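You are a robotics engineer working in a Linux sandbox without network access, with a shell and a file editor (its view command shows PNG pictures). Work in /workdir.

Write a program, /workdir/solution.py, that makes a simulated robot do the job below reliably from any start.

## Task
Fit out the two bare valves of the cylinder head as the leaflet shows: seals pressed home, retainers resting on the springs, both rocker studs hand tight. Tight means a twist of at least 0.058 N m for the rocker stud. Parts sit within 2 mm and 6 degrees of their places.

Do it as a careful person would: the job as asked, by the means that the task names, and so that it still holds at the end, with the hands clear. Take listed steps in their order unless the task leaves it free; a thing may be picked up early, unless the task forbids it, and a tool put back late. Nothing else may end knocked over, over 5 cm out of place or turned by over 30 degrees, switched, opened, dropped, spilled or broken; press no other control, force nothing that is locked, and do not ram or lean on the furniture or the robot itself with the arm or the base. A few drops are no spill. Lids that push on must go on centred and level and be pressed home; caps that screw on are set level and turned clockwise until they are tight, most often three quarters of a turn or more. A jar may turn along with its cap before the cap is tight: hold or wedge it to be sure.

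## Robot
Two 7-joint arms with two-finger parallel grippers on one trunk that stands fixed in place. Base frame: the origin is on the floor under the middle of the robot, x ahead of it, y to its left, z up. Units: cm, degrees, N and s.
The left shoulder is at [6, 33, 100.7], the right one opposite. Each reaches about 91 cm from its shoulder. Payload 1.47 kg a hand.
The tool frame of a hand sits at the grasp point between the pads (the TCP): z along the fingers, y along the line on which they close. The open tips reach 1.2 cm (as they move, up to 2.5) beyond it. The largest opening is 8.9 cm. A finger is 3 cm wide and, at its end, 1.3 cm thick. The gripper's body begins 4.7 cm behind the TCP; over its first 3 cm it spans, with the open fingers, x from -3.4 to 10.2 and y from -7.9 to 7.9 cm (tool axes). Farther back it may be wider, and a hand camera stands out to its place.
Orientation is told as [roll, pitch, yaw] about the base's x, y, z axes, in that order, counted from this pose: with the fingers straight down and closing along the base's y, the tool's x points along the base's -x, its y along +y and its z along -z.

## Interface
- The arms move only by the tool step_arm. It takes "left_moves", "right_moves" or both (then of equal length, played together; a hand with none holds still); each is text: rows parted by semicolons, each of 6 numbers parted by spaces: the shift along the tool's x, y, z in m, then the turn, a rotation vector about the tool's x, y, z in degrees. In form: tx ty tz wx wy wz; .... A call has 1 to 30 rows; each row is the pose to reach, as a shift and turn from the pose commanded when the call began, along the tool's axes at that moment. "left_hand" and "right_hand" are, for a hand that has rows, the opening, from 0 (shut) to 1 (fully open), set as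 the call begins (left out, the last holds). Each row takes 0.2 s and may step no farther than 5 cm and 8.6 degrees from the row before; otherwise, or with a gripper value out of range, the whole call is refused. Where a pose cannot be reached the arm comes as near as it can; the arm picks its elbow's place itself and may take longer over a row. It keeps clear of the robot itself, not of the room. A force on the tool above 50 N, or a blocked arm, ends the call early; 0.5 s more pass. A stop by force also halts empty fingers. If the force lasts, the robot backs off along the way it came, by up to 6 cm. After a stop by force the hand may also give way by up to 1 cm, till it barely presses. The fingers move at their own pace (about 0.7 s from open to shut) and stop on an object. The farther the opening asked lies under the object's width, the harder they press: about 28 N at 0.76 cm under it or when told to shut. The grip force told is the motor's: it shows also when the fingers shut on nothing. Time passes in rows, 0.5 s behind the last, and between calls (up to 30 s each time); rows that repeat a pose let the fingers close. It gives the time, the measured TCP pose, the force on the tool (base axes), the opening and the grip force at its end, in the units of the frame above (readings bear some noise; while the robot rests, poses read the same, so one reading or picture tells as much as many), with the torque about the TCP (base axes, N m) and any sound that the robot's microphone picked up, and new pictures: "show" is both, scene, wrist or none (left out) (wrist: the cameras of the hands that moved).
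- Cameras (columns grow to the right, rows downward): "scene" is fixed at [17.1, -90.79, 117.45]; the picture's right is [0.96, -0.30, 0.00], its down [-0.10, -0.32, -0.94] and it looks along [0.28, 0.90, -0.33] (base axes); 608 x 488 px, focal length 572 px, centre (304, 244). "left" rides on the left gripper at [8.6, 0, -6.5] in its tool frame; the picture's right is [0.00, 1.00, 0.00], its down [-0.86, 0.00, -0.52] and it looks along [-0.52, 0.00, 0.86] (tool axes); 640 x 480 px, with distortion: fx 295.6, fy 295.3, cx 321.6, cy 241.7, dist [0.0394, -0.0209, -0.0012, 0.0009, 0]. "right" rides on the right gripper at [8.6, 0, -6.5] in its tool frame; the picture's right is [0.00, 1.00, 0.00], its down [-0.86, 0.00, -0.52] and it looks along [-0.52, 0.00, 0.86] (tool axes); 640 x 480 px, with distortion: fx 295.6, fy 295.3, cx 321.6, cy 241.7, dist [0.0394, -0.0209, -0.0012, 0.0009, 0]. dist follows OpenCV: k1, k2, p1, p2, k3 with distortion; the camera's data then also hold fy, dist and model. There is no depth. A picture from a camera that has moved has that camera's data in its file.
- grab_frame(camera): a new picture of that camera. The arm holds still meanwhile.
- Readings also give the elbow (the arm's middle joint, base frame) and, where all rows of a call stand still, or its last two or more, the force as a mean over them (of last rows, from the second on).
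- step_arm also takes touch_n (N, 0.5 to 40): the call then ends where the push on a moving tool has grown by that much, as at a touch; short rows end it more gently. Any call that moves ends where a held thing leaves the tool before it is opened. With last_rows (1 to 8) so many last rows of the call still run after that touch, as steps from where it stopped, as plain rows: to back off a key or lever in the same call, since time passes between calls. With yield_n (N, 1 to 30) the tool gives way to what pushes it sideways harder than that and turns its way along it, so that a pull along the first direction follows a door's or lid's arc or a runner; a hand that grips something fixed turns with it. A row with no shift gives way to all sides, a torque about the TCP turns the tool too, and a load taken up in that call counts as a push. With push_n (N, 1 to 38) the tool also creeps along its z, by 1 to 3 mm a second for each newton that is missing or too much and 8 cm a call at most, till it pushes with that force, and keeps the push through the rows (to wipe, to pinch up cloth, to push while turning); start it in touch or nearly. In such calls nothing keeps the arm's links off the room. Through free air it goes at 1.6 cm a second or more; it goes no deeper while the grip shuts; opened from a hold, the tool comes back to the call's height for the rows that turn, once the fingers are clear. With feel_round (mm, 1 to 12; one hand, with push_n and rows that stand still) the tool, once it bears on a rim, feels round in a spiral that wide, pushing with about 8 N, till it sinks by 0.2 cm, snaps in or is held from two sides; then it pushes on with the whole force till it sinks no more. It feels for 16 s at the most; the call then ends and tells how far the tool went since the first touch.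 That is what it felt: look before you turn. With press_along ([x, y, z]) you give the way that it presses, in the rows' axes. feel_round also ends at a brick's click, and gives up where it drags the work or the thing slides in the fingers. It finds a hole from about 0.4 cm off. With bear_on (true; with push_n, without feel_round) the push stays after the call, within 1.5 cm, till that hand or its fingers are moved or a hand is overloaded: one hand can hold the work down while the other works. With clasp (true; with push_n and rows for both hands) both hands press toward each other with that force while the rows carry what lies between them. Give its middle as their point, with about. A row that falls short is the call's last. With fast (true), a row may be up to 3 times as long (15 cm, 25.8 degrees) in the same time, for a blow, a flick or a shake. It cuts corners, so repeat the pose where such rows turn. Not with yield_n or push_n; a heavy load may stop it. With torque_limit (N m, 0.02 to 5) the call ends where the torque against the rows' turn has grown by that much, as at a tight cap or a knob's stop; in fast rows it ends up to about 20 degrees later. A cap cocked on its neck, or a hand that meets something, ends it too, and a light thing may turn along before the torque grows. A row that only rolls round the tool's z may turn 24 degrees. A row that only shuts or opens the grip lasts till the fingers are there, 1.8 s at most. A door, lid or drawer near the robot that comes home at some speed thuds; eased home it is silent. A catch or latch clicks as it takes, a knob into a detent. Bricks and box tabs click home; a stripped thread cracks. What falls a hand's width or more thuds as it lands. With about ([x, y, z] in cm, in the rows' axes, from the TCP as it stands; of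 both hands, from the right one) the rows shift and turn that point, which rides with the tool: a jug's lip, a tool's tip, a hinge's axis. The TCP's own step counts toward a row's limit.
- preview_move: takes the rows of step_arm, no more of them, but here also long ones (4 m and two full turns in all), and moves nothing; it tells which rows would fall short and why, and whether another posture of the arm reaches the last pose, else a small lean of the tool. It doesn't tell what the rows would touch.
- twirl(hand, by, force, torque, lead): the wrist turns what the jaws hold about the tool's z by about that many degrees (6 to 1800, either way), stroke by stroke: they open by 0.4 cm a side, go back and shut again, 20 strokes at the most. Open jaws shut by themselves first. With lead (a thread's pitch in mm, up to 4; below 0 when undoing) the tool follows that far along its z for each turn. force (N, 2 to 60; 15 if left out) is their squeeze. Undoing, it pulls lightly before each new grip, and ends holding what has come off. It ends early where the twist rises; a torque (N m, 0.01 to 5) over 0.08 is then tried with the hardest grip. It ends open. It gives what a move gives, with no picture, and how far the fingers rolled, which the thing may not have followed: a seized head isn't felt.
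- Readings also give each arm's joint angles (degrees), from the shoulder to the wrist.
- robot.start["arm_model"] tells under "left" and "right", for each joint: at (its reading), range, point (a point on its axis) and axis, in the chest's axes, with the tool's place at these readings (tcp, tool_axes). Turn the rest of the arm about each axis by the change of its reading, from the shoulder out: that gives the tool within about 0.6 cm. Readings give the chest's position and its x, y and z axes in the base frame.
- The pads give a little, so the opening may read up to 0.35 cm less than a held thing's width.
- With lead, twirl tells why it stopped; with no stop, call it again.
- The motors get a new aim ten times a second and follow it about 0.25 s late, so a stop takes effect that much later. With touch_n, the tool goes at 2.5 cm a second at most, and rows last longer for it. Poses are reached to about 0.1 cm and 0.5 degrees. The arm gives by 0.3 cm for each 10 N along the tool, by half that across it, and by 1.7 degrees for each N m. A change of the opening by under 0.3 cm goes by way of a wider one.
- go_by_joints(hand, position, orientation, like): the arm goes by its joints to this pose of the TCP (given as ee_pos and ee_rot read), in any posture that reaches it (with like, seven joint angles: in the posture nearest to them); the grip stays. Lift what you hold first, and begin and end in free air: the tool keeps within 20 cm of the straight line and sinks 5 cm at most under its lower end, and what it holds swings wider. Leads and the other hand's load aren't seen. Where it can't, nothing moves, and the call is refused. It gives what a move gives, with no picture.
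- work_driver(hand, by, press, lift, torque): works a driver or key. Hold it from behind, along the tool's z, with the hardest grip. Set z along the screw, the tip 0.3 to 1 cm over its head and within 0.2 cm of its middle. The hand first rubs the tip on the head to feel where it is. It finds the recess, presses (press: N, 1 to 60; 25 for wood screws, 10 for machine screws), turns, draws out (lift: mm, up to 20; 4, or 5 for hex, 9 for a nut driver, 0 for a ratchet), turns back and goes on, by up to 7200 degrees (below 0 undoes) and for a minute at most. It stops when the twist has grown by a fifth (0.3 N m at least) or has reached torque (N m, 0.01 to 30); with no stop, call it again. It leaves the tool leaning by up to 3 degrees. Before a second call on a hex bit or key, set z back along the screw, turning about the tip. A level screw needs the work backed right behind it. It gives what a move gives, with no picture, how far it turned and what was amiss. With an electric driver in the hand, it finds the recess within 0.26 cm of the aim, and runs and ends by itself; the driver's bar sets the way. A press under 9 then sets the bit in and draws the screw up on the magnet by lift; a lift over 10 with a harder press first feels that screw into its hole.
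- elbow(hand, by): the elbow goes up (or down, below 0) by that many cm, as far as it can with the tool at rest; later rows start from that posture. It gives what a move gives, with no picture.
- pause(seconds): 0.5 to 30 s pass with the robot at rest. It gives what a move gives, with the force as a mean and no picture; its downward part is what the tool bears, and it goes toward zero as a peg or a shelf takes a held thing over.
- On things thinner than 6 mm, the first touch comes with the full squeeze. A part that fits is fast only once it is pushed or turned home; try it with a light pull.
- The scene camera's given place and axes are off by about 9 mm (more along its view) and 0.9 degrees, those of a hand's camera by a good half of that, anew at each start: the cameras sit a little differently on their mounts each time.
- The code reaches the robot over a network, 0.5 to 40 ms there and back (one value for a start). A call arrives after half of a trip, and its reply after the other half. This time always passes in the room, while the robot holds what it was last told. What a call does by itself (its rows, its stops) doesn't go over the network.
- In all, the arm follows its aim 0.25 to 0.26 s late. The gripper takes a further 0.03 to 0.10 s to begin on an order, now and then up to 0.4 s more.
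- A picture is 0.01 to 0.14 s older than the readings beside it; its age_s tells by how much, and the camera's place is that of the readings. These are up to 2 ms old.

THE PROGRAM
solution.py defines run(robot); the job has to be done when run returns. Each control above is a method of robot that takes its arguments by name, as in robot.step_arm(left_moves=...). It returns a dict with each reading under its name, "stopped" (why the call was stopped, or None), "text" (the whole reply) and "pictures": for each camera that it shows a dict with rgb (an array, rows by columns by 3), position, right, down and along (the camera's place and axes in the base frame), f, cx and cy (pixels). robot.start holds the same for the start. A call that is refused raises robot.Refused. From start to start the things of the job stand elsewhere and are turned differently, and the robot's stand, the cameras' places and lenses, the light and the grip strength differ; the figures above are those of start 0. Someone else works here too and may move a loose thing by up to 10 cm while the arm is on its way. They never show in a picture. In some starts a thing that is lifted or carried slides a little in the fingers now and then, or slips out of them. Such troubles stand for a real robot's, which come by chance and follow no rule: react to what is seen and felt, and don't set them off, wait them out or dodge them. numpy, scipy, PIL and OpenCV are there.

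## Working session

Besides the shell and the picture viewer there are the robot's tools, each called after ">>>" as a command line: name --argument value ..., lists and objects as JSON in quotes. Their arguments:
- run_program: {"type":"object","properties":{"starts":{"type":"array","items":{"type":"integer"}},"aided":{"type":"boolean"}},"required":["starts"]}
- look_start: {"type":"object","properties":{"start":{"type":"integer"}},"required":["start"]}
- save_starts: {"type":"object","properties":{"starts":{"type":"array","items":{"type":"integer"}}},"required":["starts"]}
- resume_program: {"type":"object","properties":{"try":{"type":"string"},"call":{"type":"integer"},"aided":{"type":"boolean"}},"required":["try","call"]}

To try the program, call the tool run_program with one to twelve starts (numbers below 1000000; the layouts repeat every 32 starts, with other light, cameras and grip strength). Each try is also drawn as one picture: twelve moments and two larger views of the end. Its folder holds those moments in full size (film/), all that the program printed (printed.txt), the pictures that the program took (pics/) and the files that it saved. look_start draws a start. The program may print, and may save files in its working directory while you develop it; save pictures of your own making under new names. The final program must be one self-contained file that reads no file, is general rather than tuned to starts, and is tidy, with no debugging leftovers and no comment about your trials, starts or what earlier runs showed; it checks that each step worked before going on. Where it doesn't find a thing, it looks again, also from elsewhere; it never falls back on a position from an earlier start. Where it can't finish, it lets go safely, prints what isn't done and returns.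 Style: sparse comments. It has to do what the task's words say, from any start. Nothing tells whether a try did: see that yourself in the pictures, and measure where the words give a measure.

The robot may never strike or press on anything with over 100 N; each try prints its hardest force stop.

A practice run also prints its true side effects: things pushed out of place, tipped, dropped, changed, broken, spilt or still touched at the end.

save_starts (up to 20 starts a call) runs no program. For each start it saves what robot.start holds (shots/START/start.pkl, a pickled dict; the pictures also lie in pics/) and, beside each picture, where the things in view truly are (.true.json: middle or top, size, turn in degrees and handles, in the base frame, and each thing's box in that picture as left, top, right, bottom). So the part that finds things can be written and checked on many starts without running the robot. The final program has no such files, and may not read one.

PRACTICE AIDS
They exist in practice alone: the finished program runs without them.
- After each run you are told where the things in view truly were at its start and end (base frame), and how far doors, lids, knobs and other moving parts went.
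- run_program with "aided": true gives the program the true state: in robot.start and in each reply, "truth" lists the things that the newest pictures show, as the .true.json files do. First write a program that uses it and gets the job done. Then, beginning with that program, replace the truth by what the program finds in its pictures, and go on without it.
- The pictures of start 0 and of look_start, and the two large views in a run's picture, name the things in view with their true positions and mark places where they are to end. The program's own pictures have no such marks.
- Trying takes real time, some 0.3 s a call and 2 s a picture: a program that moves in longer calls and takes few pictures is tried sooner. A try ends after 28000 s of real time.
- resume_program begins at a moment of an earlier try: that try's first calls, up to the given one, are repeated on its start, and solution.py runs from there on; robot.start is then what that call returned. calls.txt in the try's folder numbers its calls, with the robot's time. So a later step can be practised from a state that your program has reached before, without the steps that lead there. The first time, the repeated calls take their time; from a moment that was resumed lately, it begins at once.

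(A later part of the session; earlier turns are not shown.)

```bash
cd /workdir && wc -l src/* && cat src/a_base.py src/e_arm.py
```

```text
   80 src/a_base.py
  176 src/b_view.py
  206 src/c_shape.py
  252 src/d_see.py
  193 src/e_arm.py
  190 src/f_plan.py
  490 src/g_job.py
 1587 total
"""Fits the valve gear to the two bare valves of the cylinder head, as the leaflet shows.

All places are in the head's frame, in cm: the origin lies on the deck, on the line of the
valves and at mid length; x points away from the robot, y to its left, z up.
"""
import re
from collections import namedtuple
from functools import cache
from itertools import product

import cv2
import numpy as np
from scipy.spatial.transform import Rotation

X, Y, Z = np.eye(3)
DOWN = np.diag([-1.0, 1.0, -1.0])
SIDES = ("left", "right")

TABLE, RACK_TOP, RACK_X = -11.2, -9.6, -17.0
VALVES = {"left": 7.955, "right": 3.215}
FITTED = np.array([-19.12, -14.38, -7.955, -3.215, 14.38, 19.12])
STEM_TOP, GUIDE_TOP, STUD_X, BOSS_TOP = 5.2, 1.8, 4.6, 2.2
# Drilled holes that serve as landmarks: x, y, z, radius.
HOLES = np.array(
    [(-8.165, s * y, -3.5, 0.63) for y in (5.795, 16.49, 23.48) for s in (-1, 1)]
    + [(x, s * 10.985, 1.06, 0.29) for x in (-5.075, 8.92) for s in (-1, 1)]
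    + [(-2.59, k * 11.165, 0, 0.63) for k in range(-2, 3)]
    + [(6.595, k * 11.17, 0, 0.62) for k in range(-1, 2)]
    + [(STUD_X, y, BOSS_TOP, 0.53) for y in VALVES.values()]
    + [(RACK_X, y, RACK_TOP, 0.53) for y in (-13.6, -17.2)])


class Trouble(Exception):
    """A step did not work out."""


class Lost(Trouble):
    """A part is not where it was thought to be."""


def norm(v):
    return np.linalg.norm(v, axis=-1)


def unit(v):
    return v / (norm(v)[..., None] + 1e-12)


def turn(vector):
    return cv2.Rodrigues(np.asarray(vector, float))[0]


def about(axis, degrees):
    return turn(axis * np.radians(degrees))


def angle(a, b):
    return np.degrees(np.arccos(np.clip(np.sum(a * b, -1), -1, 1)))


def wrap(degrees):
    return (degrees + 180) % 360 - 180


def frame_of(axis):
    """The least turn that takes the z axis to this one."""
    side = np.cross(Z, axis)
    return about(unit(side) if norm(side) > 1e-6 else X, angle(Z, axis))


def hand_axes(yaw, tilt):
    """Fingers down, camera toward the robot at yaw 0; a positive tilt raises the camera."""
    return about(Z, yaw) @ about(Y, tilt) @ DOWN


def tip_reach(gap):
    """How far the fingertips lie beyond the TCP at this opening."""
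    return np.sqrt(5.5 ** 2 - (gap / 2 - 0.9) ** 2) - 3.0


# ---------------------------------------------------------------- arms

class Arm:
    """One arm. Every move starts from the latest reading, so errors do not add up."""

    def __init__(self, robot, side, calibration):
        self.robot, self.side, self.calibration = robot, side, calibration
        self.sign = 1 if side == "left" else -1
        self.model = robot.start["arm_model"][side]
        self.base = np.array(robot.start["chest position"]) + self.model["point"][0]
        self.held = self.taken = self.grip = None
        self.width, self.heard, self.barred = 0.0, "", []
        self.note(robot.start)

    def note(self, reply):
        """Takes in a reply. The joint angles give the TCP with less noise than its own reading."""
        model, side = self.model, self.side
        tcp = np.array(model["tcp"], float)
        for now, then, point, axis in [*zip(reply[side + "_joint angles"], model["at"], model["point"], model["axis"])][::-1]:
            tcp = point + about(np.array(axis), now - then) @ (tcp - point)
        tcp = reply["chest position"] + tcp @ np.array(reply["chest axes"])
        self.reading = (0.75 * tcp + 0.25 * np.array(reply[side + "_ee_pos"]),
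                        Rotation.from_euler("xyz", reply[side + "_ee_rot"], degrees=True).as_matrix() @ DOWN)
        self.reply, self.gap, self.stopped = reply, reply[side + "_finger_gap"], reply.get("stopped") or ""
        self.position, self.axes = self.calibration.to_head(*self.reading)

    def view(self):
        return View(self.reply, self.side, self.reading)

    @property
    def shoulder(self):
        return self.calibration.to_head(self.base)[0]

    def outward(self, position, axes):
        """The yaw at which the camera faces away from the shoulder, mid-range for the wrist."""
        way = position - 24.7 * axes[..., 2] - self.shoulder
        return np.degrees(np.arctan2(way[..., 1], way[..., 0])) + 180

    def twist(self, position, axes):
        yaw = np.degrees(np.arctan2(-axes[..., 1, 0] - axes[..., 0, 1], axes[..., 1, 1] - axes[..., 0, 0]))
        return wrap(yaw - self.outward(position, axes))

    def stretch(self, position, axes):
        """The distance from the shoulder to the wrist."""
        fingers = axes[..., 2]
        way = position - 24.7 * fingers - self.shoulder
        return norm(way - 7.6 * unit(way - fingers * np.sum(way * fingers, -1, keepdims=True)))

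    def effort(self, position, axes):
        """Nil in the middle of the arm's range, endless beyond it."""
        stretch, twist = self.stretch(position, axes), np.abs(self.twist(position, axes))
        out = (stretch > 64.2) | (stretch < 19) | (twist > 140)
        for spot, barred in self.barred:
            out = out | (norm(position - spot) < 8) & ((axes * barred).sum((-1, -2)) > 2.7)
        return np.where(out, np.inf, ramp(stretch, 61, 64) ** 2 + ramp(-stretch, -30, -19) ** 2 + 0.5 * ramp(twist, 70, 140) ** 2)

    def path(self, start, end, pace=4.5, turn_pace=8.0):
        """Poses from one pose to another; the wrist turns the way that its range allows."""
        twists = [self.twist(*start), self.twist(*end)]
        wrist = self.sign * self.reply[self.side + "_joint angles"][6]
        for k, (position, axes) in enumerate((start, end)):
            if abs(wrist - twists[k]) > 250 and np.trace(axes.T @ self.axes) > 2.9:
                twists[k] += np.copysign(360, wrist)
        yaws = np.array(twists) + [self.outward(*start), self.outward(*end)]
        turned = np.hypot(yaws[1] - yaws[0], angle(start[1][:, 2], end[1][:, 2]))
        count = int(np.ceil(max(norm(end[0] - start[0]) / pace, turned / turn_pace, 1)))
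        while True:
            poses = [(start[0] + t * (end[0] - start[0]),
                      frame_of(-unit((1 - t) * start[1][:, 2] + t * end[1][:, 2]))
                      @ hand_axes((1 - t) * yaws[0] + t * yaws[1], 0)) for t in np.linspace(0, 1, count + 1)]
            if all(np.trace(a[1].T @ b[1]) > 1 + 2 * np.cos(np.radians(turn_pace + 0.2)) for a, b in zip(poses, poses[1:])):
                return poses[1:]
            count += 1

    def rows(self, poses):
        rows, last = [], np.zeros(3)
        for position, axes in poses:
            vector = Rotation.from_matrix(self.axes.T @ axes).as_rotvec(degrees=True)
            last = min((vector + k * unit(vector) for k in (0, -360, 360)), key=lambda option: norm(option - last))
            rows.append(" ".join(f"{v:.5f}" for v in (*(position - self.position) @ self.axes / 100, *last)))
        return ";".join(rows)

    def step(self, poses, gap=None, **options):
        options[self.side + "_moves"] = self.rows(poses)
        if gap is not None:
            options[self.side + "_hand"] = float(np.clip(gap / 8.9, 0, 1))
        try:
            self.note(self.robot.step_arm(**options))
        except self.robot.Refused as refusal:
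            raise Trouble(f"a move was refused: {refusal}") from None
        self.heard += str(self.reply.get("heard", ""))
        if self.held and self.gap < self.width - 0.6 or "left the tool" in self.stopped:
            name, self.held = self.held.shape.name if self.held else "part", None
            raise Lost(f"the {name} slipped from the fingers")

    @property
    def pose(self):
        return self.position, self.axes

    @property
    def load(self):
        """The held part where it is now."""
        return self.held.moved(*self.pose)

    def go(self, *stops, gap=None, look=False, pace=4.5, **options):
        """Moves through the poses, or until a touch that comes twice; with look, returns the picture taken at the last one."""
        stops, touch = list(stops), np.inf
        while stops:
            poses, ends = [], []
            for start, end in zip([self.pose] + stops, stops):
                poses += self.path(start, end, pace)
                ends.append(len(poses))
            count = min(len(poses), 21)
            shown = look and count == len(poses)
            self.step(poses[:count] + poses[-1:] * shown, gap, **options, **{"show": "wrist"} if shown else {})
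            position, axes = poses[count - 1]
            if self.stopped and "touch_n" in options:
                if norm(self.position - touch) < 0.4 or "limit" in self.stopped:
                    return None
                touch, count = self.position, int(re.search(r"row (\d+)", self.stopped)[1]) - 1
            elif self.stopped or norm(self.position - position) > 1.3 or np.trace(axes.T @ self.axes) < 2.99:
                raise Trouble(f"the {self.side} arm was held up: {self.stopped or 'out of reach'}")
            stops = [stop for stop, end in zip(stops, ends) if end > count]
        if look:
            view = self.view()
            view.holes = self.calibration.place(view)
            self.position, self.axes = view.tool
            return view

    def shift(self, way, **options):
        return self.go((self.position + way, self.axes), **options)

    def settle(self, position, axes):
        """Goes to the pose until a touch, and again while it is off; tells how far off it remains."""
        for _ in range(3):
            self.go((position, axes), touch_n=3, pace=0.3)
            if self.stopped or np.abs(self.position - position).max() < 0.11:
                break
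        return norm(self.position - position)

    def reaches(self, stops):
        """Asks the robot whether the arm can go through these poses."""
        poses = [pose for start, end in zip([self.pose] + stops, stops) for pose in self.path(start, end, 25, 50)]
        try:
            text = self.robot.preview_move(**{self.side + "_moves": self.rows(poses)})["text"]
            if "fall short" in text: log(text[:200])  #DEV
            return "fall short" not in text
        except self.robot.Refused:
            return True

    def over(self, start, end, parts, held=None):
        """The stops on a way from pose to pose that keeps the hand, and what it holds, clear of everything."""
        points = np.r_[finger_points(self.gap), BODY, held.place(held.shape.faces) if held else BODY[:1]]
        low, high = sorted((start[0][2], end[0][2]))
        ways = []
        for level in np.r_[np.arange(low, high, 2), high + np.arange(0, 16, 2)]:
            a, b = [(np.r_[position[:2], max(position[2], level)], axes) for position, axes in (start, end)]
            positions, axes = map(np.array, zip(a, *self.path(a, b, 1.5, 6)))
            world = positions[:, None] + points @ axes.swapaxes(1, 2)
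            free = np.minimum(clearance(world, parts), world[..., 2] - TABLE - 6).min(1)
            needs = np.minimum(*[free[k] + 0.1 * norm(positions - positions[k]) - 0.1 for k in (0, -1)])
            lack = max((np.clip(needs, 0.8, 2.5) - free).max(), 0) + ramp(self.stretch(positions, axes).max(), 64.2, 65)
            ways.append((lack + 0.01 * level, [a] * bool(level > start[0][2]) + [b] + [end] * bool(level > end[0][2])))
            if lack == 0:
                break
        return min(ways, key=lambda way: way[0])[1]

    def eye_at(self, eye, yaw, tilt):
        """The pose that brings the camera there, or as near as the arm reaches."""
        axes = hand_axes(yaw, tilt)
        position = np.array(eye, float) - axes @ self.calibration.mount(self.side)[0]
        while self.stretch(position, axes) > 62.5:
            position = position + unit((self.shoulder - position) * [1, 1, 0])
        return position, axes

    def parked(self):
        spot = self.shoulder + [32, 34 * self.sign, 4]
        return spot, hand_axes(self.outward(spot, DOWN) + np.clip(self.twist(*self.pose), -120, 120), 0)

    @property
    def wound(self):
        """Whether the shoulder has swung over into the posture that has little range left."""
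        _, second, third = self.reply[self.side + "_joint angles"][:3]
        return abs(third) > (90 if second < 0 else 140)

    def unwind(self):
        try:
            self.note(self.robot.go_by_joints(hand=self.side, position=self.reply[self.side + "_ee_pos"],
                                              orientation=self.reply[self.side + "_ee_rot"], like=[-45, 20, 0, 90, 0, 70, 0]))
        except self.robot.Refused as refusal:
            print(refusal)
```

```bash
cd /workdir && cat src/f_plan.py src/g_job.py
```

```text
# ---------------------------------------------------------------- planning

def box(*spans):
    """Points on the edges and the near face of a box on the hand; the last span counts back from the TCP."""
    grid = np.stack(np.meshgrid(*[np.linspace(a, b, 2 + int((b - a) / 1.6)) for a, b in spans]), -1).reshape(-1, 3)
    ends = (grid == grid.min(0)) | (grid == grid.max(0))
    return grid[(ends.sum(1) > 1) | (grid[:, 2] == spans[2][0])] * [1, 1, -1]


# The gripper's body, its knuckles, its plug, the camera with its stalk, and the wrist.
BODY = np.concatenate([box((-2.6, 3), (-5.2, 5.2), (4.7, 15)), box((-0.8, 0.8), (-8.7, 8.7), (4.3, 9)),
                       box((-5.5, -3.4), (-1.7, 1.7), (8, 12)), box((8.4, 10.2), (-1.3, 1.3), (6.1, 9.8)),
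                       box((3, 11.1), (-1.3, 1.3), (7.7, 10)), ring(4.5, -16, 12)[0], ring(6, -22, 12)[0]])
SPINS = np.array([about(Z, yaw) for yaw in range(0, 360, 10)])
TILTS = (0, 6, 12, 18, 25, 32, 38, 45, 52, 58, 75, 90, 105, 114, 122, 135, 148)
RISE = 6.0


def hand_room(position, axes, gap, parts, whole=True):
    """How much room each point of the hand, or of its fingertips, has beyond what it needs. Poses may be stacked."""
    points = finger_points(gap, np.linspace(-1.5, 1.5, 7))
    needs = 0.03 + 0.05 * (tip_reach(gap) - points[:, 2])
    if whole:
        points, needs = np.r_[points, BODY], np.r_[needs, np.full(len(BODY), 0.45)]
    else:
        points, needs = points[needs < 0.09], needs[needs < 0.09]
    return clearance(position[..., None, :] + points @ np.swapaxes(axes, -1, -2), parts) - needs


def tightness(room):
    return np.inf if room.min() < 0 else 0.7 * np.exp(-room.min() / 0.35) + 0.02 * np.exp(-room / 0.5).sum() ** 0.7


def along(way):
    """Offsets along a way, and on upward from its end."""
    legs = [np.linspace(a, b, 1 + int(norm(b - a) / 1.1), endpoint=False) for a, b in zip(way, way[1:])]
    return np.concatenate(legs + [way[-1] + np.outer([0, 2, 4.5, 8, 12], Z)])


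class Grip:
    """How a part sits in the hand: the tilt between their axes, and where on the pads its hold lies."""

    def __init__(self, shape, hold, tilt, depth, shift, yaw=0):
        height, self.width, low, high = hold
        self.tilt, self.axes = tilt, hand_axes(yaw, tilt)
        tip = shape.anchor + Z * height + self.axes @ [shift, 0, depth]
        self.position = tip - self.axes[:, 2] * tip_reach(self.width)
        self.cost = np.inf
        fingers = self.position + finger_points(self.width + 0.25, np.linspace(-1.5, 1.5, 13)) @ self.axes.T
        for aside in (0, -0.3, 0.3) if shape.distance(fingers).min() > 0.1 else ():
            band = (shape.anchor + Z * np.linspace(low, high, 40)[:, None] + aside * X - tip) @ self.axes
            depths = -band[(np.abs(band[:, 0]) < 1.4) & (band[:, 2] < 0), 2]
            share = min(len(depths) / 40 * (high - low) / min(high - low, 1.4), 1)
            if share > 0.25:
                self.cost = min(self.cost, 4 * (1 - share) + 3 * (1 - min(depths.max() / 0.5, 1)) + 10 * abs(aside)
                                + 0.4 * abs(shift) + 0.3 * shape.holds.index(hold) + min(abs(tilt), 45) / 60)

    @staticmethod
    @cache
    def all(shape):
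        tilts = [tilt for tilt in sorted({*TILTS, *np.negative(TILTS)}) if abs(tilt) < 60 or shape.height > 1.3]
        depths = (-0.3, -0.13, 0.03, 0.16, 0.3, 0.5) if shape.height < 2 else (0.03, 0.3, 0.55, 0.9)
        shifts = (0, -0.5, 0.5, -1, 1) + (-1.4, 1.4) * (shape is SEAL)
        grips = [Grip(shape, *way) for way in product(shape.holds, tilts, depths, shifts, (0,) if shape.round else (0, 180))]
        return sorted((grip for grip in grips if grip.cost < np.inf), key=lambda grip: grip.cost)

    def pose(self, part, spin):
        axes = part.axes @ spin
        return part.position + axes @ self.position, axes @ self.axes


# A way is a list of offsets from the hand's pose at the part: one for the open hand, one for it with the part.
Access = namedtuple("Access", "cost spin gap empty laden")
Target = namedtuple("Target", "part drop cost final")
Carry = namedtuple("Carry", "cost arm part grip pick target place")


class Planner:
    """Finds the grip and the arm with which a part can be taken and put somewhere else."""

    def __init__(self, arms, others, active):
        self.arms, self.others, self.active, self.known = arms, others, active, {}

    def access(self, part, grip, arm, drop=None):
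        """The best way for the arm to pick the part up or, given the drop that is allowed, to put it down."""
        key = part, grip, drop
            spins = SPINS if part.shape.round else SPINS[:1]
            positions, axes = grip.pose(part, spins)
            positions = positions + Z * (drop or 0)
            costs = (angle(axes[..., 2], -Z) / 45) ** 2
            costs[costs > 2.1] = np.inf
            for gap, whole in ((grip.width, False), (grip.width + 0.7, False), (grip.width + 0.7, True)):
                if (free := costs < np.inf).any():
                    room = hand_room(positions[free], axes[free], gap, self.others, whole)
                    costs[free] += np.where(room.min(1) < 0, np.inf, 0)
            self.known[key] = spins, positions, axes, costs, {}
        spins, positions, axes, costs, ways = self.known[key]
        costs = costs + arm.effort(positions, axes)
        best = None
        for k in np.argsort(costs):
            if costs[k] >= (best.cost - 0.3 if best else np.inf):
                break
            if k not in ways:
                ways[k] = self.ways(part, grip, positions[k], axes[k], drop is None)
            if ways[k]:
                cost, gap, empty, laden = ways[k]
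                cost += costs[k] + arm.effort(positions[k] + [empty[-1], laden[-1]] + 0.5 * Z, axes[k]).max()
                if cost < (best.cost if best else np.inf):
                    best = Access(cost, spins[k], gap, empty, laden)
        return best

    def ways(self, part, grip, position, axes, picking):
        """The opening and the ways in and out that leave the hand and the part room, with their cost."""
        ways = [np.array([0 * Z, RISE * Z])]
        back = -axes[:, 2]
        if picking and back[2] < 0.97:
            for side, lift, slant in product((0, -5, 5), (0.3, 2.2), (back, unit(back - 0.6 * Z))):
                ways.append(np.cumsum([0 * Z, 0.2 * Z, side * Y, (lift - 0.2) * Z, (RISE - lift) * slant], 0))
        best = (np.inf,)
        for (k, way), spare in product(enumerate(ways[:5]), (1.3, 0.7)):
            cost = 0.3 * (k > 0) + (spare < 1) * (0.6 if picking else 0.2)
            if cost < best[0] - 0.3:
                cost += tightness(hand_room(position + along(way), axes, grip.width + spare, self.others))
                best = min(best, (cost, grip.width + spare, way), key=lambda option: option[0])
        body = part.place(part.shape.faces)
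        for way in [best[2]] + ways if best[0] < np.inf else ():
            room = clearance(body + along(way)[:, None], self.others).min(1)
            if not picking or (room.min() > min(room[0], 0.2) - 0.05 and room[-6:].min() > min(room[0] + 0.1, 0.2) - 0.05
                               and hand_room(position + along(way), axes, grip.width, self.others).min() > 0):
                return *best, way
        return None

    def carry(self, part, targets):
        """The best carry to any of the targets; a weak grip counts for more on the way to a final place."""
        best, bound = None, np.inf
        for grip in Grip.all(part.shape):
            if grip.cost > bound:
                break
            for arm in self.arms:
                pick = self.access(part, grip, arm)
                for target in targets if pick else ():
                    if place := self.access(target.part, grip, arm, target.drop):
                        cost = (grip.cost + 2 * target.final * max(grip.cost - 2.5, 0) + pick.cost + place.cost
                                + target.cost + 0.3 * (arm is not self.active))
                        if cost < (best.cost if best else np.inf):
                            best = Carry(cost, arm, part, grip, pick, target, place)
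                            bound = min(bound, cost - 1.2, grip.cost + 1.5 + target.cost)
        return best

    def rests(self, shape):
        """Places on the open table where a part may be put down for a new grip."""
        spots = np.array([(-24, y, TABLE + 1) for y in range(-24, 25, 2)], float)
        room = np.min([norm(spots - part.middle) for part in self.others] + [np.full(len(spots), 9)], 0)
        room -= np.abs(spots[:, 1] - 5) / 30
        standing, lying = [], []
        for _ in range(2):
            x, y, _ = spots[room.argmax()]
            room[np.abs(spots[:, 1] - y) < 10] = 0
            standing += [Target(resting(shape, x, y, 0, heading), 0.1, 0, False) for heading in ([0] if shape.round else [0, 90, 270])]
            lying += [Target(resting(shape, x, y, 90, heading), 0.7, 1, False) for heading in range(0, 360, 45) if shape.height > 1.3]
        return standing + lying

    def route(self, part, targets):
        """The first carry on the way to one of the targets: straight there, or by way of the table."""
        def cheapest(carries):
            return min(filter(None, carries), key=lambda carry: carry.cost, default=None)

        starts = [part]
        if part.shape in (SHIM, SPRING):
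            starts = [p for p in (part, Part.around(part.shape, part.middle, part.axes @ about(X, 180))) if p.lean < 125]
        best = cheapest(self.carry(start, targets) for start in starts)
        if best and best.cost < 8:
            return best
        # A small part that lies awkwardly can also be taken askew.
        askew = [Part.around(part.shape, part.middle, about(Z, yaw) @ part.axes)
                 for yaw in (-28, -14, 14, 28) if part.shape is SEAL and 45 < part.lean < 135]
        rests, found = self.rests(part.shape), []
        for group in (starts, askew):
            for rest in rests:
                first = cheapest(self.carry(start, [rest]) for start in group)
                if first and (second := self.carry(rest.part, targets) if targets else first):
                    found.append(first._replace(cost=first.cost + second.cost))
                    if rest.cost == 0 or len(found) > 3:
                        break
            if found or best:
                break
        return cheapest(found + [best])


# ---------------------------------------------------------------- the job

LEFT, RIGHT = VALVES.values()
THREAD, LEAD = 1.1, 0.19
TIGHT = 0.1
# The parts in their places, in the leaflet's order; the studs as they stand before they are screwed in.
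GOALS = [Part(shape, place) for shape, *place in [
    (SHIM, 0, LEFT, 0), (PLATE, STUD_X, (LEFT + RIGHT) / 2, BOSS_TOP),
    (SEAT, 0, LEFT, 0.15), (SEAT, 0, RIGHT, 0), (STUD, STUD_X, LEFT, 2.15), (STUD, STUD_X, RIGHT, 2.15),
    (SEAL, 0, LEFT, 1.05), (SEAL, 0, RIGHT, 1.05), (SPRING, 0, LEFT, 0.32), (SPRING, 0, RIGHT, 0.17),
    (RETAINER, 0, LEFT, 4.92), (RETAINER, 0, RIGHT, 4.77)]]
STEPS = [*product(["fit"], GOALS[:6]), *product(["screw in", "tighten"], GOALS[4:6]), *product(["fit"], GOALS[6:])]
# For each shape: the height at which it first meets something on its way down, and how far
# above its place it may stop and still be past every rim for sure.
ENTRY = {SHIM: (STEM_TOP, 1.2), PLATE: (BOSS_TOP + 0.3, 0.3), SEAT: (STEM_TOP, 0.45), STUD: (2.5, -9),
         SEAL: (STEM_TOP, 2.0), SPRING: (STEM_TOP, 0.3), RETAINER: (5.4, 0.22)}


def label(goal):
    side = "left" if goal.position[1] > LEFT - 1 else "right"
    return goal.shape.name if goal.shape in (SHIM, PLATE) else f"{side} {goal.shape.name}"


def hand_pose(held, axes, goal):
    """The hand's pose, near these axes, that brings the held part to the goal."""
    if held.shape.round:
        frame = frame_of(axes @ held.axes[:, 2])
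        axes = frame @ frame_of(goal.axes[:, 2] @ frame) @ frame.T @ axes
    else:
        axes = goal.axes @ held.axes.T
    return goal.position - axes @ held.position, axes


def likeliest(parts):
    return max(parts, key=lambda part: part.score)


def plain_to_see(part):
    return part.score > 0.6 * part.shape.sure or part.edge_score > 0.3


def misplacement(part, goal):
    """How far the part is off sideways; for the plate, at the worse of its holes."""
    points = np.outer([0] if part.shape.round else [-2.37, 2.37], Y)
    return norm((part.place(points) - goal.place(points))[:, :2]).max()


class Job:
    def __init__(self, robot):
        self.robot, self.calibration = robot, Calibration(np.zeros(4), [])
        self.arms = [Arm(robot, side, self.calibration) for side in SIDES]
        self.active, self.loose, self.fitted, self.done = None, [], {}, set()
        self.surveys, self.fresh = 0, False

    @property
    def todo(self):
        return [step for step in STEPS if step not in self.done]

    def others(self, part=None):
        return [other for other in [*self.loose, *self.fitted.values()] if other is not part]

    def use(self, arm):
        """Gets the other arm out of this one's way, and this one into a good posture."""
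        if self.active is not arm or arm.wound and not arm.held:
            self.park()
            self.active = arm
            arm.note(arm.reply)

    def travel(self, arm, pose, **options):
        self.use(arm)
        return arm.go(*arm.over(arm.pose, pose, self.others(), arm.held), **options)

    def park(self):
        if arm := self.active:
            arm.go(*arm.over(arm.pose, arm.parked(), self.others(), arm.held))
            if arm.wound:
                log('unwind', arm.side, arm.reply[arm.side + '_joint angles'])  #DEV
                arm.unwind()
                log('   ->', arm.reply[arm.side + '_joint angles'], arm.stopped)  #DEV
        self.active = None

    # ------------------------------------------------------------ looking

    def locate(self):
        """Finds the head in the first pictures, or else from high above the bench."""
        for tilt in (None, 35, 50, 20):
            for arm in self.arms if tilt else ():
                arm.go((np.array([45, 20 * arm.sign, 115]), hand_axes(-20 * arm.sign, tilt - 20)), look=True)
            views = [arm.view() for arm in self.arms]
            found = sorted(((find_head(view), view) for view in views), key=lambda pair: -pair[0][0])
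            if found[0][0][0] > 4:
                calibration = Calibration(found[0][0][1:], views)
                if max([calibration.place(view) for _, view in found]) > 4:
                    break
        else:
            raise Trouble("the cylinder head was not found")
        self.calibration, self.active = calibration, self.arms[0]
        for arm in self.arms:
            arm.calibration = calibration
            arm.note(arm.reply)

    def survey(self):
        """Looks over the bench with both hands and finds the loose parts; each survey looks from new places."""
< truncated lines 294-395 >
...iddle) < 7]
        for part, targets in jobs:
            planner = Planner(self.arms, self.others(part), self.active)
            for _ in range(8):
                carry = planner.route(part, targets)
                if not carry:
                    break
                log('plan', describe(carry))  #DEV
                if self.in_reach(part, carry):
                    return part, carry
        raise Lost(f"there is no way to take the {shape.name}")

    def in_reach(self, part, carry):
        """Asks the robot about the carry, and bars the pose that it cannot reach."""
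        arm, grip = carry.arm, carry.grip
        self.use(arm)
        pick, place = grip.pose(carry.part, carry.pick.spin), grip.pose(carry.target.part, carry.place.spin)
        before, after, above = [(pose[0] + way[-1], pose[1]) for pose, way in (
            (pick, carry.pick.empty), (pick, carry.pick.laden), (place, carry.place.laden))]
        first = arm.over(arm.pose, before, self.others()) + [pick, after]
        if arm.reaches(first + arm.over(after, above, self.others(part), carry.part.within(*pick)) + [place]):
            return True
        arm.barred.append(place if arm.reaches(first) else pick)
        return False

    def pick(self, part, carry):
        arm, grip, access = carry.arm, carry.grip, carry.pick
        position, axes = grip.pose(carry.part, access.spin)
        seen = self.sharpen(part, self.travel(arm, (position + access.empty[-1], axes), gap=access.gap, look=True))
        self.loose[self.loose.index(part)], self.fresh = seen, False
        taken = carry.part.within(part.position, part.axes).moved(seen.position, seen.axes)
        position, axes = hand_pose(carry.part.within(position, axes), axes, taken)
        way = [(position + offset, axes) for offset in access.empty[:0:-1]]
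        arm.go(*way[1:], (position + access.empty[1] * min(1, 1.2 / norm(access.empty[1])), axes), touch_n=3)
        if not arm.stopped:
            flat = part.shape is SHIM and hand_room(position, axes, grip.width, (), False).min() < 0.1
            arm.settle(position - 0.4 * flat * Z, axes)
        log('pick off', np.round(arm.position - position, 2), bool(arm.stopped))  #DEV
        if norm(arm.position - position) > 0.55:
            arm.go(*[pose for pose in way[::-1] if pose[0][2] > arm.position[2]], touch_n=6)
            arm.barred.append((position, axes))
            raise Lost(f"the fingers met something on their way to the {part.shape.name}")
        arm.step([arm.pose], gap=0)
        log('grip %.2f/%.2f' % (arm.gap, grip.width), arm.reply[arm.side + '_finger_force'], arm.reply[arm.side + '_force'])  #DEV
        if not -0.45 < arm.gap - grip.width < 0.5:
            arm.step([arm.pose], gap=access.gap)
            arm.go(*way[::-1], touch_n=6)
            raise Lost(f"the fingers missed the {part.shape.name}")
        arm.held = arm.taken = taken.within(*arm.pose)
        arm.held.position[1] -= arm.held.middle[1]
        arm.width, arm.grip = arm.gap, grip
        self.loose.remove(seen)
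        way = [(position + offset, axes) for offset in access.laden[1:]]
        try:
            arm.go(*way, pace=2)
        except Lost:
            arm.go(*[pose for pose in way if pose[0][2] > arm.position[2]], touch_n=6)
            raise

    def release(self, arm, gap):
        arm.held = None
        arm.step([arm.pose], gap=gap)

    def put_down(self, arm, rest, place):
        """Lowers the held part onto the table."""
        position, axes = hand_pose(arm.held, arm.grip.pose(rest, place.spin)[1], rest)
        self.travel(arm, (position + 4 * Z, axes))
        self.look_at_load(arm, (position + 2 * Z, axes))
        position, axes = hand_pose(arm.held, axes, rest)
        arm.go((position + 0.8 * Z, axes), (position - 0.5 * Z, axes), touch_n=2)
        self.loose.append(Part(rest.shape, np.r_[arm.load.position[:2], rest.position[2]], rest.axes))
        log('put down', np.round(arm.load.position - rest.position, 2), truth_near(arm.load, rest))  #DEV
        self.release(arm, place.gap)
        arm.shift(RISE * Z)

    def insert(self, arm, goal, axes):
        """Lines the held part up with its place by sight, then lowers it by touch."""
        hover = Part(goal.shape, np.r_[goal.position[:2], ENTRY[goal.shape][0] + 1.1])
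        position, axes = hand_pose(arm.held, axes, hover)
        self.travel(arm, (position + 2.5 * Z, axes))
        for attempt in range(3):
            for _ in range(3):
                self.look_at_load(arm, hand_pose(arm.held, axes, hover), attempt > 0)
                if norm(arm.load.position[:2] - goal.position[:2]) < 0.25 and arm.load.lean < 3:
                    break
            arm.settle(*hand_pose(arm.held, axes, Part(goal.shape, hover.position - 0.6 * Z)))
            if self.lower(arm, goal):
                return
            arm.shift((hover.position - arm.load.position) * Z)
        raise Trouble(f"the {label(goal)} does not go in")

    def lower(self, arm, goal):
        """Brings the held part down past every rim, feeling round where it rests on one."""
        def miss():
            log('  low', np.round(arm.load.position - goal.position, 2), arm.stopped[-90:-45], arm.heard, arm.reply[arm.side + '_force'], truth_near(arm.load, goal))  #DEV
            return arm.load.position - goal.position

        def press(force, aim=0.0):
            arm.shift(-miss() * [aim, aim, 1] - 0.6 * Z, touch_n=force, pace=1.5)

        shape, slack, arm.heard = goal.shape, ENTRY[goal.shape][1], ""
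        press(3, 0.6)
        if shape is PLATE:
            for _ in range(6):
                if norm(miss()[:2]) < 0.09:
                    break
                arm.shift(0.3 * Z - 0.6 * miss() * [1, 1, 0])
                press(2)
            return miss()[2] < slack
        for _ in range(3):
            before = miss()[2]
            if before < slack:
                break
            arm.step([arm.pose] * 2, push_n=6, feel_round=3, press_along=list(-Z @ arm.axes))
            if miss()[2] > before - 0.15:
                break
        if shape is SEAL:
            if miss()[2] < slack and "snap" not in arm.heard:
                press(16)
            return "snap" in arm.heard or miss()[2] < 0.15
        if shape is STUD:
            return "two sides" in arm.stopped and miss()[2] < 0.9 and norm(miss()[:2]) < 0.5
        return miss()[2] < max(slack, 0.3)

    def fit_in(self, goal):
        """Does one carry toward the goal; tells whether the part is in its place now."""
        part, carry = self.plan(goal)
        arm = carry.arm
        self.pick(part, carry)
        if not carry.target.final:
            self.put_down(arm, carry.target.part, carry.place)
            return False
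        self.insert(arm, goal, carry.grip.pose(goal, carry.place.spin)[1])
        self.release(arm, carry.place.gap)
        view = arm.go((np.r_[arm.position[:2], max(arm.position[2] + 5, 11)], arm.axes), look=True)
        seen, right = self.inspect(goal, view)
        if right or "snap" in arm.heard:
            self.fitted[goal] = Part(goal.shape, goal.position)
        else:
            self.loose.append(seen)
        return goal in self.fitted

    def clear(self):
        """After a mishap: lifts the hand, and sets what it still holds down on the table."""
        arm = self.active
        if not arm:
            return
        if not arm.held and arm.gap > 0.3:
            arm.step([arm.pose], gap=arm.gap + 0.5)
        arm.shift(Z * np.clip(12 - arm.position[2], 0.1, 7), touch_n=8)
        if arm.held:
            planner = Planner([arm], self.others(), arm)
            for rest in planner.rests(arm.held.shape):
                if place := planner.access(rest.part, arm.grip, arm, 0.6):
                    return self.put_down(arm, rest.part, place)
            arm.shift(Z * (TABLE - arm.position[2]), touch_n=3)
            self.release(arm, arm.gap + 1)
            arm.shift(RISE * Z)

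    # ------------------------------------------------------------ screwing

    def stroke(self, stud, grips, yaws, gap, sink=0.0):
        """The arm and the grip that can turn the stud farthest at a time, with the first yaw and the span."""
        ways = []
        spins = np.array([about(Z, yaw) for yaw in yaws])
        for grip in grips:
            positions, axes = grip.pose(stud, spins)
            roomy = hand_room(positions - sink * Z, axes, gap, self.others(stud)).min(1) > 0.03
            for arm in self.arms:
                free = roomy & (arm.effort(positions + Z, axes) < 1.3) & (np.abs(arm.twist(positions, axes)) < 120)
                for start, end in np.flatnonzero(np.diff(np.r_[0, free, 0])).reshape(-1, 2):
                    if (span := min(yaws[start] - yaws[end - 1], 165)) > 25:
                        ways.append((np.log(span) - grip.tilt / 70 + 0.03 * (arm is self.active),
                                     arm, grip, (yaws[start] + yaws[end - 1] + span) / 2, span))
        if not ways:
            raise Trouble(f"the {label(stud)} cannot be turned")
        log('stroke', [(w[1].side, w[2].tilt, int(w[3]), int(w[4])) for w in [max(ways, key=lambda way: way[0])]])  #DEV
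        return max(ways, key=lambda way: way[0])[1:]

    def turn_stud(self, arm, stud, degrees, lead=0.0, **options):
        """Turns the hand clockwise about the stud, following the thread's lead."""
        (position, axes), centre = arm.pose, stud.position
        steps = np.linspace(0, degrees, 1 + int(np.ceil(abs(degrees) / (20 if options.get("fast") else 8.3))))[1:]
        arm.step([(centre + about(Z, -a) @ (position - centre) - lead * a / 360 * Z, about(Z, -a) @ axes) for a in steps], **options)
        if arm.stopped:
            raise Trouble(f"the hand was held up at the {label(stud)}: {arm.stopped}")

    def take_hold(self, arm, stud, pose, width):
        arm.go(pose, touch_n=4)
        if norm(arm.position - pose[0]) > 0.5:
            raise Trouble(f"the fingers met something at the {label(stud)}")
        arm.step([arm.pose], gap=0)
        if abs(arm.gap - width) > 0.35:
            raise Trouble(f"the fingers missed the {label(stud)}")

    def screw_in(self, goal):
        """Runs the stud down by its shank, on which the fingers slip once it is seated."""
        stud, down = self.fitted[goal], Part(STUD, goal.position - THREAD * Z)
        left = stud.position[2] - down.position[2]
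        grips = [Grip(STUD, STUD.holds[0], tilt, 0.9, 0) for tilt in TILTS[:9]]
        arm, grip, first, span = self.stroke(stud, grips, np.arange(360, 0, -5), 2.2, left)
        position, axes = grip.pose(stud, about(Z, first))
        self.travel(arm, (position + 3.5 * Z, axes), gap=1.9)
        for turned in np.arange(0, left / LEAD * 360 + 160, span):
            self.take_hold(arm, stud, (position - min(LEAD * turned / 360, left) * Z, axes), grip.width)
            self.turn_stud(arm, stud, span, LEAD)
            arm.step([arm.pose], gap=1.9)
            self.turn_stud(arm, stud, -span, fast=True)
        seen, right = self.inspect(down, arm.shift(5 * Z, look=True))
        log('screwed', truth_near(seen, down))  #DEV
        stud.position[2] = down.position[2] if right else min(seen.position[2], goal.position[2])
        return right

    def twist_on(self, arm, stud, count):
        """The mean torque with which the stud resists the hand, in N m."""
        replies = [arm.reply] + [self.robot.pause(seconds=0.5) for _ in range(count - 1)]
        lever = turn(Z * self.calibration.state[3]) @ (arm.position - stud.position) / 100
        return np.mean([reply[arm.side + "_torque"][2] + np.cross(lever, reply[arm.side + "_force"])[2] for reply in replies])

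    def tighten(self, goal):
        """Turns the stud by its hexagon until it holds the twist. Only the fingers' corners fit in beside the plate's riser."""
        stud = self.fitted[goal]
        grips = [Grip(STUD, STUD.holds[2], tilt, 0.28 - tilt / 43, -1.15) for tilt in range(0, 22, 3)]
        arm, grip, first, span = self.stroke(stud, grips, np.arange(194, 146, -2) + 18 * (stud.position[1] < LEFT - 1), 2.1)
        position, axes = grip.pose(stud, about(Z, first))
        self.travel(arm, (position + 5 * Z, axes), gap=2.6, look=True)
        arm.go((position + 1.3 * Z, axes), touch_n=3)
        for back in (0, 0.05, 0.1, 0.15):
            arm.settle(position + 0.9 * Z - back * X, axes)
            arm.go((position - 0.7 * Z - back * X, axes), touch_n=3, pace=0.2)
            log('hex off', np.round(arm.position - position, 2), bool(arm.stopped), arm.reply[arm.side + '_force'])  #DEV
            if arm.position[2] < position[2]:
                break
            arm.shift(0.5 * Z)
        self.take_hold(arm, stud, (arm.position + 0.08 * Z, arm.axes), grip.width)
        tight = False
        for _ in range(round(span / 4.6)):
            self.turn_stud(arm, stud, 4.6)
            log('  hex %.3f' % self.twist_on(arm, stud, 1), arm.gap, arm.heard, arm.reply[arm.side + '_force'], [t['yaw'] for t in arm.reply.get('truth', []) if 'stud' in t['name'] and abs(t['centre'][1] - self.calibration.state[1] - stud.position[1]) < 1])  #DEV
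            if tight := self.twist_on(arm, stud, 1) > TIGHT - 0.02 and self.twist_on(arm, stud, 5) > TIGHT:
                break
        arm.step([arm.pose], gap=2.4)
        arm.shift(6 * Z, touch_n=6)
        if not tight:
            self.done.remove(("screw in", goal))
        return tight

    # ------------------------------------------------------------ the order of things

    def work(self):
        """Takes the first step that is open, again and again; after a mishap it looks over the bench anew."""
        actions, patience = {"fit": self.fit_in, "screw in": self.screw_in, "tighten": self.tighten}, dict.fromkeys(STEPS, 12)
        while steps := [step for step in self.todo if patience[step] > 0 or step[0] != "tighten"]:
            if DEV.get('skip') and patience[steps[0]] < DEV['skip']: log('SKIP', label(steps[0][1])); self.done.add(steps[0]); self.fitted.setdefault(steps[0][1], Part(steps[0][1].shape, steps[0][1].position)); continue  #DEV
            if patience[step := steps[0]] <= 0:
                break
            checkpoint(self)  #DEV
            patience[step] -= 1
            try:
                if actions[step[0]](step[1]):
                    self.done.add(step)
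                    for arm in self.arms:
                        arm.barred = []
            except Trouble as trouble:
                print(trouble)
                patience[step] -= 1.5
                self.clear()
                self.survey()


def run(robot):
    job = Job(robot)
    try:
        job.locate()
        job.survey()
        job.feel_height()
        job.work()
    except Trouble as trouble:
        print(trouble)
    try:
        job.clear()
        job.park()
    except Trouble as trouble:
        print(trouble)
    if job.todo:
        print("not done:", ", ".join(f"{verb} the {label(goal)}" for verb, goal in job.todo))
```

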